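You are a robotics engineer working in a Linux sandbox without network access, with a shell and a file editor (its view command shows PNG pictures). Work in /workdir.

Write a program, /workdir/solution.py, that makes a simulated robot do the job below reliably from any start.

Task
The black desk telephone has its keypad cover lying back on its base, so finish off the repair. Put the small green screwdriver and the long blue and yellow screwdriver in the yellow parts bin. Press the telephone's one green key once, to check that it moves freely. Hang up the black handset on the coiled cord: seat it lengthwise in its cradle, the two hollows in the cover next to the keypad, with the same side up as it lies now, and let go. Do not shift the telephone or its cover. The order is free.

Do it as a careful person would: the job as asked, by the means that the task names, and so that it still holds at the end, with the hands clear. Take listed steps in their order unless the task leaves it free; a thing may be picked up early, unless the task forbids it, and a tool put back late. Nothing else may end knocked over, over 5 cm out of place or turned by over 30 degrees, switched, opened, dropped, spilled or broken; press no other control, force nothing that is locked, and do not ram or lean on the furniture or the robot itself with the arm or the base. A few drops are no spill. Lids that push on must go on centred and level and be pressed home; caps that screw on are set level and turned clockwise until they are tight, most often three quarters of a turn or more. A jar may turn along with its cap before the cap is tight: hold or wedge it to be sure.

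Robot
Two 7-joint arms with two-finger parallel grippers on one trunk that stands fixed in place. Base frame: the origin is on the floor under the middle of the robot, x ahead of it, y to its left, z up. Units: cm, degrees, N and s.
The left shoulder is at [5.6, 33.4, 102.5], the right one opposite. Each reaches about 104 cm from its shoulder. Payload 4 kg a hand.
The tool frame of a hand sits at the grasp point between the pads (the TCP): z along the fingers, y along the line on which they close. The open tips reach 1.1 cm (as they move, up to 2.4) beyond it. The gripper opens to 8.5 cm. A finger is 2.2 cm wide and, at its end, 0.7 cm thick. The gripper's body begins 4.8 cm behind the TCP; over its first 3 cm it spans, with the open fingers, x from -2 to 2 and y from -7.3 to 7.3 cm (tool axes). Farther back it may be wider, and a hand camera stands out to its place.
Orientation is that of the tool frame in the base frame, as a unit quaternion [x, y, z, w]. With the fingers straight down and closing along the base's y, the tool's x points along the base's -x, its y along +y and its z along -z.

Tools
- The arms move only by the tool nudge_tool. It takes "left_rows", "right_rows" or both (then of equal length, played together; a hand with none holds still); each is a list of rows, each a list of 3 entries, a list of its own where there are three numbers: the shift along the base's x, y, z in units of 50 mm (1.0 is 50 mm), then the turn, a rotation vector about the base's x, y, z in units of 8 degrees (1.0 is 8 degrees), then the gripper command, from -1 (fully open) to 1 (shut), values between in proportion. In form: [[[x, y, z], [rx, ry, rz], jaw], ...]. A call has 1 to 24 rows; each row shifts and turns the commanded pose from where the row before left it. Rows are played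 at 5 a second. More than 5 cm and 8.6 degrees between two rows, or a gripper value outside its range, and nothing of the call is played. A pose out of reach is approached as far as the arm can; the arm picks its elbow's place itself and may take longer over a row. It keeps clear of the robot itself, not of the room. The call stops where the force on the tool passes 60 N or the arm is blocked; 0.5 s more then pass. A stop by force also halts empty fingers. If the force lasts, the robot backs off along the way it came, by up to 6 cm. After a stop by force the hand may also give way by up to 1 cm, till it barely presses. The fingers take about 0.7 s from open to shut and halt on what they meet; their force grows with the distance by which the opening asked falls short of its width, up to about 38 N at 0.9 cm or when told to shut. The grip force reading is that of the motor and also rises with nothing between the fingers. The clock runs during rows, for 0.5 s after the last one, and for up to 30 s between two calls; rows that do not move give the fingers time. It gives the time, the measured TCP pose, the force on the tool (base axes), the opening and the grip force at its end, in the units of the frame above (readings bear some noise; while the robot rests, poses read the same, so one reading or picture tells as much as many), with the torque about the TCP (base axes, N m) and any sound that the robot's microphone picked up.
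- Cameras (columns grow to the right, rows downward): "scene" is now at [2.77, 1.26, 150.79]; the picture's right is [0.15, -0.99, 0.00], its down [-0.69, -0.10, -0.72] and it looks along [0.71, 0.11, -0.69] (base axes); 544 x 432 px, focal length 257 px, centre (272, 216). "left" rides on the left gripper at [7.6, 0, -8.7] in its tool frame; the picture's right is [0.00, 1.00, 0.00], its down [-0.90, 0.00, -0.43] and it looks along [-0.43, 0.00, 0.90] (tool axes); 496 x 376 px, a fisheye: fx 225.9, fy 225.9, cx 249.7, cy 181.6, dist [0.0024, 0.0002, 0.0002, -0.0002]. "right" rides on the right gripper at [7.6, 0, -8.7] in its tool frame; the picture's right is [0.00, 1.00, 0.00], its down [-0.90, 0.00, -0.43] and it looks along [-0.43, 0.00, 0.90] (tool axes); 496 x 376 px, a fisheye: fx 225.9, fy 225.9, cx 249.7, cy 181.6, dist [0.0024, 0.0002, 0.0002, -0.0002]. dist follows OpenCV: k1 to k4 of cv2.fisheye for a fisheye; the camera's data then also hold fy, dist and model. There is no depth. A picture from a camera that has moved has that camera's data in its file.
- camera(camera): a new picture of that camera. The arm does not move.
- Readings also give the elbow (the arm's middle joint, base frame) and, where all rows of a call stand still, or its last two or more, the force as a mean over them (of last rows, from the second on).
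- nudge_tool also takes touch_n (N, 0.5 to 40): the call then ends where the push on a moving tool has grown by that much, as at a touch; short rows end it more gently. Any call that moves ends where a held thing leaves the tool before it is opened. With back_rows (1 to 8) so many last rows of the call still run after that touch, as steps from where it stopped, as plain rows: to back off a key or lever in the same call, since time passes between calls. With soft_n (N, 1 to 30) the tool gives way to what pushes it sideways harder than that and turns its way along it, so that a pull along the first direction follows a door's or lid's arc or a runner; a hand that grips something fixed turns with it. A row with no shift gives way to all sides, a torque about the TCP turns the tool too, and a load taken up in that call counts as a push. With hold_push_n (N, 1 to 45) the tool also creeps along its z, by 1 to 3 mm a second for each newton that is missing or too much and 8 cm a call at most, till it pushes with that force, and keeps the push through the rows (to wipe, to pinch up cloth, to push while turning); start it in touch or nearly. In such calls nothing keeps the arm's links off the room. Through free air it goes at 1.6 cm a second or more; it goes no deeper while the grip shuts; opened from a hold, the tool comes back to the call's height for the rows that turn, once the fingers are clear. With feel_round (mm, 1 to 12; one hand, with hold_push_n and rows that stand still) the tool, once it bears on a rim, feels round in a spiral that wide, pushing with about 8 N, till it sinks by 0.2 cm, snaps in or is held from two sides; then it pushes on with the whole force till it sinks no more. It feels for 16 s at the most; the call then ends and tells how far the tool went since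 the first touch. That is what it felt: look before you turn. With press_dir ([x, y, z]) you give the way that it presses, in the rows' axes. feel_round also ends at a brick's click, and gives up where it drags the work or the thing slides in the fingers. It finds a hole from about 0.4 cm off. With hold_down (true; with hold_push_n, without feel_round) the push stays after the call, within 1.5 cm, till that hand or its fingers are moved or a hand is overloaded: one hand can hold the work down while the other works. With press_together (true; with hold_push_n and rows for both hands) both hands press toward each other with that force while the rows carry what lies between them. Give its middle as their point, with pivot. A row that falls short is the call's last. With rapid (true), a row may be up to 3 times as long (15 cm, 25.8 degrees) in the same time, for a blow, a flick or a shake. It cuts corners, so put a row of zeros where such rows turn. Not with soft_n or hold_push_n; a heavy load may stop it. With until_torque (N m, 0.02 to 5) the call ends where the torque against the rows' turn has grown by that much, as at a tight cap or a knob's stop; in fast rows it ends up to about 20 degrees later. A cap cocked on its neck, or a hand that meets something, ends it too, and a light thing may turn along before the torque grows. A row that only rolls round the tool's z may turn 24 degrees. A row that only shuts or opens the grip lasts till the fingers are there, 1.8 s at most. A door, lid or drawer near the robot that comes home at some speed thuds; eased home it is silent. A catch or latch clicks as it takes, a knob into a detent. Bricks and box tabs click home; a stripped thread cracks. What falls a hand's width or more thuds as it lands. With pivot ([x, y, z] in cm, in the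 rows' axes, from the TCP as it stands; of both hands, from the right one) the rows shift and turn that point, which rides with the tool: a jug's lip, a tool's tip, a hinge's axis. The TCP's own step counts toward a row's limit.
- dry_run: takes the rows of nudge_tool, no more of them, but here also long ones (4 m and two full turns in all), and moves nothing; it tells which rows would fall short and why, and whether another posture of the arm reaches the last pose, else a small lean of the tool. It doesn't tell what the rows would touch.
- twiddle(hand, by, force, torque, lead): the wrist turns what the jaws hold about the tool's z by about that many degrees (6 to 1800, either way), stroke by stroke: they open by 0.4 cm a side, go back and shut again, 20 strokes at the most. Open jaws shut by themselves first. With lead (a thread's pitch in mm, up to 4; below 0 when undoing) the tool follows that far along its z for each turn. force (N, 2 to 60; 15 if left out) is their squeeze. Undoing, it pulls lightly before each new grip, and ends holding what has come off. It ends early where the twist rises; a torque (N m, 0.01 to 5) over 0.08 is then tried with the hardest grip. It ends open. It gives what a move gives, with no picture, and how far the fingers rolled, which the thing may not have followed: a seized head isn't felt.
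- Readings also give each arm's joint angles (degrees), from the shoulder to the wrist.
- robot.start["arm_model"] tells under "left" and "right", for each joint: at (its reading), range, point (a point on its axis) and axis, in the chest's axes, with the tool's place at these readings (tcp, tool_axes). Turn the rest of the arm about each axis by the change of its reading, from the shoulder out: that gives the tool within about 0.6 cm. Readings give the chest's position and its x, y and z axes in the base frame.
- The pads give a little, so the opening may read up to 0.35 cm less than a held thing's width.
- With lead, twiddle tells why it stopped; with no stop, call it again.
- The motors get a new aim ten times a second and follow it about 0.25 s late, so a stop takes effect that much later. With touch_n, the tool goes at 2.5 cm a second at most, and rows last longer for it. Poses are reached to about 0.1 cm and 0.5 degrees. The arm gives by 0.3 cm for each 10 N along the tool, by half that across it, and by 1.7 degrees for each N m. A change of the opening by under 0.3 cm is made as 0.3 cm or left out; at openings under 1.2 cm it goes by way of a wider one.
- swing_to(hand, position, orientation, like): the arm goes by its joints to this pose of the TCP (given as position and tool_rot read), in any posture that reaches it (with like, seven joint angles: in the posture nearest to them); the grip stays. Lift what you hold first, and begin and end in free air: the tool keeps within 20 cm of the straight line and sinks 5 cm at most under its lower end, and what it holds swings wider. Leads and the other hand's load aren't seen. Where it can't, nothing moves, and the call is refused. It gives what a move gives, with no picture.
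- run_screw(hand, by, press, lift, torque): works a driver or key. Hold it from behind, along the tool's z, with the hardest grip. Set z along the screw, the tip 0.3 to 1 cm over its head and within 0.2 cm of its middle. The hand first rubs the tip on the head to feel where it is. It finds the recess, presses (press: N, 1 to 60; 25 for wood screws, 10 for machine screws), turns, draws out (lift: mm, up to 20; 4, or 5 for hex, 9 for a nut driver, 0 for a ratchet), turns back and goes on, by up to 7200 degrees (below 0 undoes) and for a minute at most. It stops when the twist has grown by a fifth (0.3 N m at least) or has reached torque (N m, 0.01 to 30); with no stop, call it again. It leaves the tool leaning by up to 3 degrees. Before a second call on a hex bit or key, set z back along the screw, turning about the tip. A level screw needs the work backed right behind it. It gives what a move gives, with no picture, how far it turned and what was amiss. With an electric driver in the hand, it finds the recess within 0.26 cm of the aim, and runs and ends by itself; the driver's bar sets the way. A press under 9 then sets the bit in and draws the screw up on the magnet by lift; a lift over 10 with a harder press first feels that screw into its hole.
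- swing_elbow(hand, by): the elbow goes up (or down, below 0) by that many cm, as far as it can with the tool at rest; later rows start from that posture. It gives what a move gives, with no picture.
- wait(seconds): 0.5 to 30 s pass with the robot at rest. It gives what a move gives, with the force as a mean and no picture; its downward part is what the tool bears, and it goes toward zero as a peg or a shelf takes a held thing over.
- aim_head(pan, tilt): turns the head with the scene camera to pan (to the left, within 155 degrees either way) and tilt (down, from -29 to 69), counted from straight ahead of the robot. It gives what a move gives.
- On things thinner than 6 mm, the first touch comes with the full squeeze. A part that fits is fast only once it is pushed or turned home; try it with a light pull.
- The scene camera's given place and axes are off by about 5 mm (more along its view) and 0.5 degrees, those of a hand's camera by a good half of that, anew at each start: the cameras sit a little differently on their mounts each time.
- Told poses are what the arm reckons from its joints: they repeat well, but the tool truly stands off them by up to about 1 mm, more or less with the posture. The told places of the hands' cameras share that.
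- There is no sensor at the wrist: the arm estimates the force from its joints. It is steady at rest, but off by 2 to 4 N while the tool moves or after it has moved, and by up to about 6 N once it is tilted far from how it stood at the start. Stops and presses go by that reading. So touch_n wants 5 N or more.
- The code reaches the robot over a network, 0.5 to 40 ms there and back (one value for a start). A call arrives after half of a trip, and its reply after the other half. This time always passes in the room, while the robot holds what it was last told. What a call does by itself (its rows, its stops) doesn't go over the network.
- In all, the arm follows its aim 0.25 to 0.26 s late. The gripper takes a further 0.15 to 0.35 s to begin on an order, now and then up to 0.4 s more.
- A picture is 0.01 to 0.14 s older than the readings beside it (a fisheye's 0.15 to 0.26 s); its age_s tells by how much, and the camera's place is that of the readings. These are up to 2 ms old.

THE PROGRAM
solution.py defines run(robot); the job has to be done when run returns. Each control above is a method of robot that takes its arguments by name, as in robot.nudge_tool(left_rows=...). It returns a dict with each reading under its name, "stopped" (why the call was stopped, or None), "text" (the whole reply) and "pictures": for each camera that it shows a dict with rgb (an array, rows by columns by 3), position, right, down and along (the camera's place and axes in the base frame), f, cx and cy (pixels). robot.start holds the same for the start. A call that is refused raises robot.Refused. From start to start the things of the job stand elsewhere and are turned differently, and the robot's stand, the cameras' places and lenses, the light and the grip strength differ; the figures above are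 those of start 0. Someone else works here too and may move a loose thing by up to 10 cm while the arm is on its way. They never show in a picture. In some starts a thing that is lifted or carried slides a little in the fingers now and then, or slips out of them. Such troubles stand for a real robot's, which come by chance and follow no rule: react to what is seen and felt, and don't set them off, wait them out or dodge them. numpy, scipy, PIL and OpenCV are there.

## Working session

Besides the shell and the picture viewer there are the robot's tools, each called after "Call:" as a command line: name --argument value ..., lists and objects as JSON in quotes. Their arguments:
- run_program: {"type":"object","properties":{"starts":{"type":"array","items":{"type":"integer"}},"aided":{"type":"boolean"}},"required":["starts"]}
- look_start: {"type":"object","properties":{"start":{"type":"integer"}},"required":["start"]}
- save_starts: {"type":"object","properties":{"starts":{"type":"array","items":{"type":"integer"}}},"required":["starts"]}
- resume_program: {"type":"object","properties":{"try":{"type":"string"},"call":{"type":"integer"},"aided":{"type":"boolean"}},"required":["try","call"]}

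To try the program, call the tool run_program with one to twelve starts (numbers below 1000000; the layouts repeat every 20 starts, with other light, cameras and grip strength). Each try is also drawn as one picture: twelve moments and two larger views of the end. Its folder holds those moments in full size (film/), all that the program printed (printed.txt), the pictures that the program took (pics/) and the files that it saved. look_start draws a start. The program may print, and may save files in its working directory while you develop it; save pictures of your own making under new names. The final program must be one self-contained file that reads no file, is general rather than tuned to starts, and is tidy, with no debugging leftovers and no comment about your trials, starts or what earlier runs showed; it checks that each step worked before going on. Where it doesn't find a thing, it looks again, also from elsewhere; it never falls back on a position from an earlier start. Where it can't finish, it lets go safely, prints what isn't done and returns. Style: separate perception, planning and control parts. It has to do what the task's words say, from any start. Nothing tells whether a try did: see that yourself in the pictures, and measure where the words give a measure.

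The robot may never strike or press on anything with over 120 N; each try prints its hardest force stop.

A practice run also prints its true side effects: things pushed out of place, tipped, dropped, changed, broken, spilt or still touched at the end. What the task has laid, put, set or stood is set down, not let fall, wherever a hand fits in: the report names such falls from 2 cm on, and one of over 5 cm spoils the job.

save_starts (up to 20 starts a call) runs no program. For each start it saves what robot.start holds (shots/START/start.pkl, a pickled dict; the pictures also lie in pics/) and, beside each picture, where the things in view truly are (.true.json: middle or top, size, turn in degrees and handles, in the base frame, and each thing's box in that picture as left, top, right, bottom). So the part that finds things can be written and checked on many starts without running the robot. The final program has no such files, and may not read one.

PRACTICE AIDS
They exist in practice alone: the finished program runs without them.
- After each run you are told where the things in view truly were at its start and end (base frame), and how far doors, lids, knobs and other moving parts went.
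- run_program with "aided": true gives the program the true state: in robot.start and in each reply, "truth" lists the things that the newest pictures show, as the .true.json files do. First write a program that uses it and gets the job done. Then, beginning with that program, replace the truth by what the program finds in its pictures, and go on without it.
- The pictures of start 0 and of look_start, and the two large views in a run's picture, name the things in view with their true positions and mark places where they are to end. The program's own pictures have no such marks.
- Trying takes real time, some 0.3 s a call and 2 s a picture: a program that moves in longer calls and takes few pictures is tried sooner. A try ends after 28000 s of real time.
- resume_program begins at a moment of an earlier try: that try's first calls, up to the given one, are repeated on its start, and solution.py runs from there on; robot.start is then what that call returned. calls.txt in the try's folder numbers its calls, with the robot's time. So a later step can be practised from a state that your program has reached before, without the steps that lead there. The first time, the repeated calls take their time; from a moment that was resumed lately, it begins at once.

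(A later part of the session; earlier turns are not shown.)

Call:
resume_program --try "017_start20" --call 59 --aided true

```text
start 20: the program ran to its end; ended at 154 s after 19 calls; force stops 0; side effects: blue screwdriver was let fall 3 cm into its place; picture: runs/018_start20/film.png
truly, at the start (base frame, cm): green screwdriver middle [78.2, 17.9, 75.6], turned 23.0 degrees; parts bin middle [71.1, 32.9, 81.2], turned -45.0 degrees; blue screwdriver middle [80.1, -7.6, 75.9], turned -141.0 degrees; telephone handset middle [51.4, 17.6, 77.0], turned 166.0 degrees; handset cradle top [64.0, 0.7, 77.7], turned -45.0 degrees; strip of black tape middle [44.7, 5.0, 75.0], turned -45.0 degrees; coiled cord middle [56.9, 21.1, 75.5]; telephone cover middle [68.5, -2.2, 78.0], turned -45.0 degrees; telephone base middle [70.2, -0.7, 76.7], turned -46.0 degrees
truly, at the end (base frame, cm): green screwdriver middle [78.2, 17.9, 75.6], turned 23.0 degrees; parts bin middle [71.1, 32.9, 81.2], turned -45.0 degrees; blue screwdriver middle [79.4, -8.3, 75.9], turned -132.0 degrees; telephone handset middle [51.4, 17.6, 77.0], turned 166.0 degrees; handset cradle top [63.9, 0.8, 77.7], turned -45.0 degrees; part-used glue stick middle [92.2, -5.1, 76.5], turned -25.0 degrees; menu key middle [74.9, -5.0, 79.0], slid to -0.0 (shut 0.0, open 0.2); glue gun middle [95.2, -11.5, 76.5], turned -25.0 degrees; memory two key middle [72.4, -5.0, 78.8], slid to -0.0 (shut 0.0, open 0.2); glue gun trigger middle [94.8, -10.6, 76.5], slid to -0.0 (shut 0.0, open 1.1); labelled antenna strip middle [94.3, 0.7, 75.1], turned -31.0 degrees; smartphone middle [80.8, -18.0, 79.5], turned -40.0 degrees; line cord middle [91.2, 6.9, 75.2]; two key middle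 [68.8, -4.1, 78.7], slid to -0.0 (shut 0.0, open 0.2); telephone cover middle [68.5, -2.1, 78.0], turned -45.0 degrees; telephone base middle [70.2, -0.7, 76.7], turned -46.0 degrees
truly, parts that move: multimeter dial turns from 0 (shut) to 90 (open) degrees: -0 at the start, -0 to -0 on the way, -0 at the end; glue gun trigger slides from 0 (shut) to 11 (open) mm: -0 at the start, -0 to -0 on the way, -0 at the end; menu key slides from 0 (shut) to 2 (open) mm: -0 at the start, -0 to -0 on the way, -0 at the end; meter hold button slides from 0 (shut) to 2 (open) mm: -0 at the start, -0 to -0 on the way, -0 at the end; calls key slides from 0 (shut) to 2 (open) mm: -0 at the start, -0 to -0 on the way, -0 at the end; memory two key slides from 0 (shut) to 2 (open) mm: -0 at the start, -0 to -0 on the way, -0 at the end; memory one key slides from 0 (shut) to 2 (open) mm: -0 at the start, -0 to -0 on the way, -0 at the end; two key slides from 0 (shut) to 2 (open) mm: -0 at the start, -0 to -0 on the way, -0 at the end
[[ 0.709  0.631  0.314]
 [ 0.497 -0.764  0.412]
 [ 0.5   -0.136 -0.855]]
start [85.03, -4.87, 77.92] [0.0, -2.6, 3.2] 4.88 0.0 None ([80.1, -7.6, 75.9], -141.0, 3, [73.9, 77.9])
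shut [85.02, -4.88, 77.95] [-0.6, -1.9, 5.0] 2.73 30.9 None ([81.3, -8.5, 76.1], -135.0, 4, [74.3, 77.9])
up [85.02, -4.93, 78.27] [-0.1, -2.8, 1.6] 2.73 30.8 None ([81.2, -8.5, 76.5], -136.0, 4, [74.7, 78.2])
up [84.99, -4.87, 78.89] [-0.3, -2.6, 1.1] 2.73 30.8 None ([81.2, -8.5, 77.1], -136.0, 4, [75.3, 78.9])
up [85.02, -4.87, 80.38] [-0.4, -2.1, 0.0] 2.73 31.1 None ([81.2, -8.5, 78.6], -136.0, 4, [76.8, 80.4])
up [85.02, -4.86, 81.87] [-0.7, -2.8, 1.2] 0.0 25.1 stopped in row 3 (right hand): the held thing left the tool; the commanded pose is now the measured one ([79.4, -8.3, 75.9], -132.0, 90, [73.9, 77.9])
up [85.03, -4.87, 84.37] [0.1, -4.1, 0.8] 0.0 25.0 None ([79.4, -8.3, 75.9], -132.0, 90, [73.9, 77.9])
```

```bash
cd /workdir && ls && wc -l src/*.py && cat dev/build.sh && cat dev/hooks.py && cat src/a_geometry.py src/b_shapes.py
```

```text
dev
pics
runs
shots
solution.py
src
start0
view
  100 src/a_geometry.py
  201 src/b_shapes.py
  509 src/c_perception.py
  369 src/d_planning.py
  158 src/e_control.py
  395 src/f_job.py
 1732 total
#!/bin/bash
cd /workdir
if [ "$1" = final ]; then cat src/[a-f]_*.py > solution.py; else cat src/[a-f]_*.py dev/hooks.py > solution.py; fi
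python -c "import ast,sys; ast.parse(open('solution.py').read())" && python -c "import solution" && wc -l solution.py


# ---- development logging (not part of the final file) ----
import time as _time, traceback as _tb, functools as _ft
_depth = [0]
_log = []
def _p(*a):
    if not _log: _log.append(open("log.txt", "w"))
    print("  " * _depth[0] + " ".join(str(x) for x in a), file=_log[0], flush=True)
def _ps(p):
    if p is None: return "None"
    return "(%.2f %.2f %.2f|yaw %.1f pitch %.1f)" % (*origin(p), heading(p), -np.degrees(np.arcsin(np.clip(p[2, 0], -1, 1))))
def _fmt(x):
    if isinstance(x, np.ndarray) and x.shape == (4, 4): return _ps(x)
    if isinstance(x, np.ndarray): return str(np.round(x, 1).tolist()) if x.size < 8 else "array%s" % (x.shape,)
    if isinstance(x, Grasp): return "Grasp%s open %.1f cost %.2f tool %s" % (x.style, x.opening, x.cost, _ps(x.tool))
    if isinstance(x, Placement): return "Placement(%.2f tool %s thing %s)" % (x.cost, _ps(x.tool), _ps(x.thing))
    if hasattr(x, "name"): return x.name
    if isinstance(x, Arm): return x.side
    if isinstance(x, tuple): return "(" + ", ".join(_fmt(y) for y in x) + ")"
    if isinstance(x, (float, np.floating)): return "%.2f" % x
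    if isinstance(x, (bool, np.bool_, int, str, type(None))): return str(x)
    return type(x).__name__
def _trace(cls, name):
    f = getattr(cls, name)
    @_ft.wraps(f)
    def g(self, *a, **k):
        _p(">", name, *[_fmt(x) for x in a]); _depth[0] += 1
        try:
            r = f(self, *a, **k)
        except Setback as e:
            _depth[0] -= 1; _p("! %s: %s" % (name, e)); raise
        _depth[0] -= 1
        if r is not None: _p("<", name, _fmt(r))
        return r
    setattr(cls, name, g)
for _n, _f in list(vars(Job).items()):
    if callable(_f) and _n not in ("__init__", "stowed", "grasps", "into_bin", "onto_cradle", "open_steps", "attempt", "work", "require", "bring", "look_at"):
        _trace(Job, _n)
_trace(Arm, "press"); _trace(Arm, "feel_toward")
_locate = Scene.locate
def _loc(self, view, solid, *a, **k):
    r = _locate(self, view, solid, *a, **k)
    _p("  locate", solid.name, _ps(self.poses[solid]) if r else None); return r
Scene.locate = _loc
_mk = Scene.measure_keypad
def _mkp(self, side, view):
    r = _mk(self, side, view)
    if r: _p("  phone", _ps(self.poses[PHONE]), "keys", len(self.sightings[-1][2]), {s: np.round(np.r_[origin(m), rotation_of(m).as_rotvec(degrees=True)], 2).tolist() for s, m in r.items()})
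    return r
Scene.measure_keypad = _mkp
_lib = Scene.look_into_bin
def _libp(self, view):
    r = _lib(self, view); _p("  in bin", [s.name for s in r]); return r
Scene.look_into_bin = _libp
def _wrap_fn(name, show):
    f = globals()[name]
    def g(*a, **k):
        t = _time.process_time(); r = f(*a, **k); _p("  %s [%.1fs]" % (name, _time.process_time() - t), show(r, a)); return r
    globals()[name] = g
_wrap_fn("fit_held", lambda r, a: "told %s fitted %s rel %s" % (_ps(a[2]), _ps(r), None if r is None else _ps(inv(a[2]) @ r)))
_wrap_fn("plan_onto_table", lambda r, a: _fmt(r))
_lower = Job.into_bin
def _ib(self, shape, grasp, near=None):
    r = _lower(self, shape, grasp, near)
    if self.load is not None and grasp is self.load.grasp: _p("  into_bin", _fmt(r))
    return r
Job.into_bin = _ib

class _Spy:
    def __init__(self, robot):
        self._r, self._n, self._pic = robot, 0, 0
        self.start, self.Refused = robot.start, robot.Refused
    def __getattr__(self, name):
        f = getattr(self._r, name)
        def g(**k):
            self._n += 1
            r = f(**k)
            side = k.get("hand") or ("left" if "left_rows" in k else "right" if "right_rows" in k else None)
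            s = "#%d %s" % (self._n, name)
            if name == "camera": s += " " + k["camera"]
            if side:
                rows = k.get(side + "_rows")
                s += " %s t=%.0f" % (side[0].upper(), r["clock"]) + (" rows %d" % len(rows) if rows else "")
                s += " at %s F %s w %.2f" % (np.round(r[side + "_position"], 2).tolist(), np.round(r[side + "_wrist_force"], 1).tolist(), r[side + "_grip_width"])
                s += " j3 %.0f" % r[side + "_joint angles"][2]
            if r.get("stopped"): s += " STOPPED " + str(r["stopped"])[11:75]
            heard = [l for l in r.get("text", "").splitlines() if "heard" in l]
            if heard: s += " " + " ".join(heard)
            if side and r[side + "_grip_width"] < 5 and r.get("truth"):
                tool = rigid(r[side + "_position"], Rotation.from_quat(r[side + "_tool_rot"]))
                for t in r["truth"]:
                    if t["name"] in ("blue screwdriver", "green screwdriver", "telephone handset") and norm(np.subtract(t["centre"], origin(tool))) < 12:
                        s += " | %s %s span %.1f" % (t["name"][:5], np.round(mapped(inv(tool), [t["centre"]])[0], 1).tolist(), np.ptp(t["foot_top_z"]))
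            if name != "wait" or heard: _p(s)
            return r
        return g

_run = run
def run(robot):
    t = _time.process_time()
    try:
        _run(_Spy(robot))
    except Exception:
        print(_tb.format_exc())
    print("cpu %.0f s" % (_time.process_time() - t))
"""Finish the telephone repair: press the green key, stow both screwdrivers, hang up the handset.

The parts, in order: geometry, shapes, perception, planning, control and the job itself.
Lengths are in cm, angles in degrees, and a pose is a 4 x 4 matrix in the robot's base frame.
"""
import contextlib
import copy
import itertools
from dataclasses import dataclass
from functools import lru_cache

import cv2
import numpy as np
from numpy.linalg import inv, norm
from scipy import ndimage
from scipy.optimize import least_squares
from scipy.spatial.transform import Rotation

# ======================================================================================
# Geometry
# ======================================================================================


def shift(x=0.0, y=0.0, z=0.0):
    """The pose of a translation; arrays give a stack of poses."""
    offset = np.stack(np.broadcast_arrays(x, y, z), -1)
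    pose = np.tile(np.eye(4), offset.shape[:-1] + (1, 1))
    pose[..., :3, 3] = offset
    return pose


def turn(axis, degrees):
    """The pose of a rotation about "x", "y" or "z"; an array gives a stack of poses."""
    i, j = {"x": (1, 2), "y": (2, 0), "z": (0, 1)}[axis]
    angle = np.radians(degrees)
    pose = np.tile(np.eye(4), np.shape(angle) + (1, 1))
    pose[..., i, i] = pose[..., j, j] = np.cos(angle)
    pose[..., j, i], pose[..., i, j] = np.sin(angle), -np.sin(angle)
    return pose


def rigid(position, rotation):
    pose = shift(*position)
    pose[:3, :3] = rotation.as_matrix()
    return pose


def twist(values):
    """The pose of three shifts and a rotation vector."""
    return rigid(values[:3], Rotation.from_rotvec(values[3:], degrees=True))


def origin(pose):
    return pose[..., :3, 3]


def rotation_of(pose):
    return Rotation.from_matrix(pose[..., :3, :3])


def heading(pose):
    return np.degrees(np.arctan2(pose[..., 1, 0], pose[..., 0, 0]))


def mapped(pose, points):
    """Rows of points, taken from the frame of each pose to the frame around it."""
    return np.asarray(points, float) @ np.swapaxes(pose[..., :3, :3], -1, -2) + pose[..., None, :3, 3]


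def apart(a, b):
    """The distance and the angle between two poses."""
    return norm(origin(a) - origin(b)), np.degrees(rotation_of(inv(a) @ b).magnitude())


def within(a, b, distance, angle):
    return bool(np.less(apart(a, b), (distance, angle)).all())


def wrapped(degrees):
    return (degrees + 180.0) % 360.0 - 180.0


def combinations(*choices):
    """Every combination of the choices, as one flat array for each."""
    return [grid.ravel() for grid in np.meshgrid(*choices, indexing="ij")]


def along_line(corners, step=1.0):
    """Points at most a step apart on the line through the corners."""
    corners = np.asarray(corners, float)
    pieces = [np.linspace(a, b, int(norm(b - a) / step) + 1, endpoint=False)
              for a, b in zip(corners, corners[1:])]
    return np.vstack(pieces + [corners[-1:]])


def tool_pose(position, yaw, lean=0.0, roll=0.0):
    """Fingers down, the camera's side toward yaw, the tips swung toward that side by lean."""
    return shift(*position) @ turn("z", yaw) @ turn("x", roll) @ turn("y", -lean) @ turn("x", 180.0)


# ======================================================================================
# Shapes: what the hand and the things look like, each in its own frame
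# ======================================================================================

TABLE = 75.0
WIDE_OPEN = 8.5
CAMERA_MOUNT = shift(7.6, 0.0, -8.7) @ turn("y", -25.5) @ turn("z", 90.0)


def finger_reach(opening):
    """How far the tips stand beyond the TCP."""
    return np.sqrt(5.75 ** 2 - (opening / 2 - 0.57) ** 2) - 3.3


def finger_outline(opening):
    """Corners (half thickness, y, z) along a finger's outside, from its pad to the palm."""
    pad, tip = opening / 2, finger_reach(opening)
    swing = np.radians(40.06) - np.arcsin((pad - 0.57) / 5.75)
    knuckle_y = 3.81 + 3.15 * np.cos(swing) + 0.41 * np.sin(swing)
    knuckle_z = -8.35 + 3.15 * np.sin(swing) - 0.41 * np.cos(swing)
    return np.array([(1.1, pad, tip), (1.1, pad + 0.75, tip), (1.1, pad + 0.8, tip - 2.6),
                     (1.5, pad + 3.15, tip - 4.7), (1.5, knuckle_y, knuckle_z + 0.4),
                     (1.5, knuckle_y, knuckle_z - 0.5), (1.5, 3.75, -9.3)])


def mirrored(points, sides=(1, -1)):
    return np.vstack([np.asarray(points) * (x, y, 1) for y in sides for x in (1, -1)])


@lru_cache(maxsize=None)
def hand_points(opening):
    """Points on the edges of the fingers, palm, wrist and cameras."""
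    ring = np.radians(np.arange(0, 91, 30))
    rings = [np.c_[radius * np.cos(ring), radius * np.sin(ring), np.full(len(ring), z)]
             for radius, z in ((3.75, -9.5), (3.75, -12.0), (4.7, -14.0), (4.7, -17.0), (4.7, -21.0))]
    boxes = [(6.6, 1.5, -9.6), (9.2, 1.5, -8.3), (10.2, 1.5, -10.4), (5.0, 1.5, -10.5),
             (-5.4, 2.0, -8.1), (-5.4, 2.0, -12.2), (-2.8, 2.0, -8.1), (7.5, 4.5, -14.0), (7.5, 4.5, -17.0)]
    return np.vstack([mirrored(along_line(finger_outline(opening), 1.2)), mirrored(np.vstack(rings)),
                      boxes, np.multiply(boxes, (1, -1, 1))])


def hand_pieces(opening):
    """The corners of convex pieces that cover what a hand's camera sees of its own hand."""
    outline = finger_outline(opening)
    _, pad, tip = outline[0]
    finger = (np.vstack([outline[:3], (1.1, pad, tip - 3.9)]),
              np.vstack([outline[2:], (1.95, pad + 0.1, tip - 4.1), (1.95, 0.7, -8.3)]))
    palm = mirrored([(2.0, 3.0, -5.7), (3.75, 3.75, -9.3)])
    return [mirrored(piece, (side,)) for piece in finger for side in (1, -1)] + [palm]


def corners_of(box):
    """The corners of a box, which is given by its lowest and its highest one."""
    return np.array(list(itertools.product(*np.transpose(box))))


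def pieces_of(solid, pose):
    return [mapped(pose, corners_of(box)) for box in solid.boxes]


def middle_of(solid, pose):
    return origin(pose @ solid.middle)


@dataclass(eq=False)
class Shape:
    """A loose thing as a union of balls (x, y, z, radius), long in x.

    grips gives the places on that axis where it may be taken, the best first, and its width there.
    """
    name: str
    colour: str
    body: np.ndarray
    width: float
    grips: dict
    rest_height: float
    droop: float

    @property
    def middle(self):
        return shift(self.body[:, 0].mean())

    @property
    def parts(self):
        return [self.body]

    @property
    def boxes(self):
        return [((part[:, :3] - part[:, 3:]).min(0), (part[:, :3] + part[:, 3:]).max(0)) for part in self.parts]

    @property
    def edges(self):
        """Points on the long edges of the boxes around it."""
        return np.vstack([along_line(ends, 2.0) for box in self.boxes for ends in zip(*np.split(corners_of(box), 2))])

    def lying(self, x, y, yaw, floor=TABLE):
        return shift(x, y, floor + self.rest_height) @ turn("z", yaw) @ turn("y", self.droop)

    def gaps(self, pose, eye, rays):
        """By how much each ray from the eye misses what has the thing's colour; negative where it hits."""
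        centres = mapped(pose, self.body[:, :3]) - eye
        return (np.sqrt(np.maximum((centres ** 2).sum(1) - (rays @ centres.T) ** 2, 0)) - self.body[:, 3]).min(1)


@dataclass(eq=False)
class Screwdriver(Shape):
    """The body is the handle, whose cap and inlays have the trim colour; x runs toward the tip."""
    trim: str
    cap_edge: float
    shaft: np.ndarray

    @property
    def parts(self):
        return [self.body, self.shaft]

    @property
    def rod(self):
        """A few of its balls, from end to end."""
        return np.vstack([self.body[::4], self.shaft[::-5]])

    def gaps(self, pose, eye, rays):
        start, ways = mapped(inv(pose), [eye])[0], rays @ pose[:3, :3]
        across = norm(ways[:, 1:], axis=1)
        nearest = -(ways[:, 1:] @ start[1:]) / across
        depth = np.sqrt(np.maximum(self.body[0, 3] ** 2 + nearest ** 2 - start[1:] @ start[1:], 0))
        into_cap = (self.cap_edge - start[0]) * across - (nearest - depth) * ways[:, 0]
        return np.maximum(super().gaps(pose, eye, rays), into_cap)


def turned_profile(*profile):
    """Balls that fill a round part, from pairs (x, radius)."""
    x, radius = along_line(profile, 0.35).T
    return np.c_[x, 0 * x, 0 * x, radius]


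def rounded_bar(radius, *sections):
    """Balls that fill a bar with rounded edges, from sections (x, half width, top, bottom)."""
    return np.array([(x, y, z, radius) for x, half, top, bottom in along_line(sections, 0.8)
                     for y in np.linspace(radius - half, half - radius, 5)
                     for z in np.linspace(top - radius, bottom + radius, 1 + int(top - bottom > 2.2 * radius))])


BLUE = Screwdriver("blue screwdriver", "blue",
                   turned_profile((-9.6, 1.38), (-8.0, 1.34), (-5.5, 1.18), (-3.6, 0.96), (-2.54, 1.12)),
                   width=2.7, grips={-6.5: 2.75, -5.7: 2.7, -7.3: 2.8, 0.8: 0.6, 2.5: 0.6, 5.0: 0.6},
                   rest_height=0.9, droop=3.0, trim="yellow", cap_edge=-9.95,
                   shaft=turned_profile((-1.4, 0.3), (10.7, 0.3)))
GREEN = Screwdriver("green screwdriver", "green",
                    turned_profile((-5.25, 0.77), (-0.4, 0.77), (0.7, 0.5), (1.36, 0.53)),
                    width=1.55, grips=dict.fromkeys((-2.2, -1.2, -3.2, -4.2), 1.55), rest_height=0.63, droop=3.0,
                    trim="dark", cap_edge=-5.2, shaft=turned_profile((1.8, 0.15), (5.8, 0.15)))

# The handset's frame is in the middle of its bar; x runs toward the earpiece.
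HANDSET = Shape("handset", "dark",
                rounded_bar(0.95, (-8.67, 2.03, -0.45, -2.57), (-7.45, 2.22, -0.05, -3.0), (-5.3, 2.24, 0.1, -2.8),
                            (-3.55, 2.13, 0.55, -1.35), (0.0, 2.1, 1.0, -0.9), (3.15, 2.18, 0.72, -1.4),
                            (5.0, 2.32, 0.36, -3.0), (7.75, 2.42, -0.23, -3.0), (8.62, 2.14, -0.42, -2.56)),
                width=4.4, grips={0.0: 4.4}, rest_height=3.0, droop=0.0)


class Bin:
    """The bin's frame is on the table under its middle; y runs from its low front to its back."""
    name, colour, middle = "parts bin", "yellow", np.eye(4)
    HEIGHT, FRONT_HEIGHT, FLOOR = 12.5, 6.5, 0.3
    INNER_X, INNER_Y, LEDGE_Y = 6.95, 11.1, 10.2
    body = mirrored([(7.15, 11.3, 0.0), (7.5, 11.65, HEIGHT)])
    boxes = [((-7.5, -11.75, 0.0), (7.5, 11.75, HEIGHT))]
    # The walls as a hand inside meets them: the sides, the back with its ledge, the front and its two posts.
    walls = [((-30.0, -12.0, 0.0), (-7.1, 30.0, HEIGHT)), ((7.1, -12.0, 0.0), (30.0, 30.0, HEIGHT)),
             ((-30.0, LEDGE_Y, 0.0), (30.0, 30.0, HEIGHT)), ((-30.0, -30.0, 0.0), (30.0, -INNER_Y, FRONT_HEIGHT)),
             ((-30.0, -30.0, 0.0), (-5.0, -INNER_Y, HEIGHT)), ((5.0, -30.0, 0.0), (30.0, -INNER_Y, HEIGHT))]

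    def encloses(self, point):
        return abs(point[0]) < self.INNER_X + 0.2 and abs(point[1]) < self.INNER_Y + 0.2

    def gaps(self, pose, eye, rays):
        corners = mapped(pose, self.body) - eye
        normals = np.array([np.cross(a, b) for a, b in itertools.permutations(corners, 2)])
        normals /= norm(normals, axis=1, keepdims=True)
        outward = normals[(normals @ corners.T < 1e-6).all(1)]
        return (rays @ outward.T).max(1) * norm(corners, axis=1).mean()


class Phone:
    """The telephone's frame is on the table under its cover's middle; y runs from the keys to the display."""
    name, middle = "telephone", np.eye(4)
    KEY_PLANE = shift(z=3.97) @ turn("x", 5.0)
    KEY_TRAVEL = 0.3
    # Each key's x, y, width and length in that plane; the green one comes first.
    KEYS = np.array([(6.31, -6.6, 1.93, 1.06)]
                    + [(x, y, 1.75, 1.27) for x in (-0.66, 1.57, 3.8) for y in (-6.7, -4.87, -3.03, -1.19)]
                    + [(6.31, y, 1.5, 0.82) for y in (-4.92, -3.59, -2.27, -0.94)])
    GREEN_KEY = KEY_PLANE @ shift(*KEYS[0, :2])
    KEYPAD = KEY_PLANE @ shift(3.0, -3.8)
    # The pose of the handset in the cradle's two hollows.
    CRADLE = shift(-5.3, -1.15, 2.8) @ turn("x", 5.0) @ turn("z", 90.0) @ shift(z=HANDSET.rest_height)
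    boxes = [((-8.75, -8.9, 0.0), (8.75, 9.1, 3.7)), ((-8.2, -0.8, 0.0), (8.2, 8.8, 4.5)),
             ((-8.8, -7.0, 0.0), (9.0, 11.4, 3.4))]


BIN, PHONE = Bin(), Phone()
```

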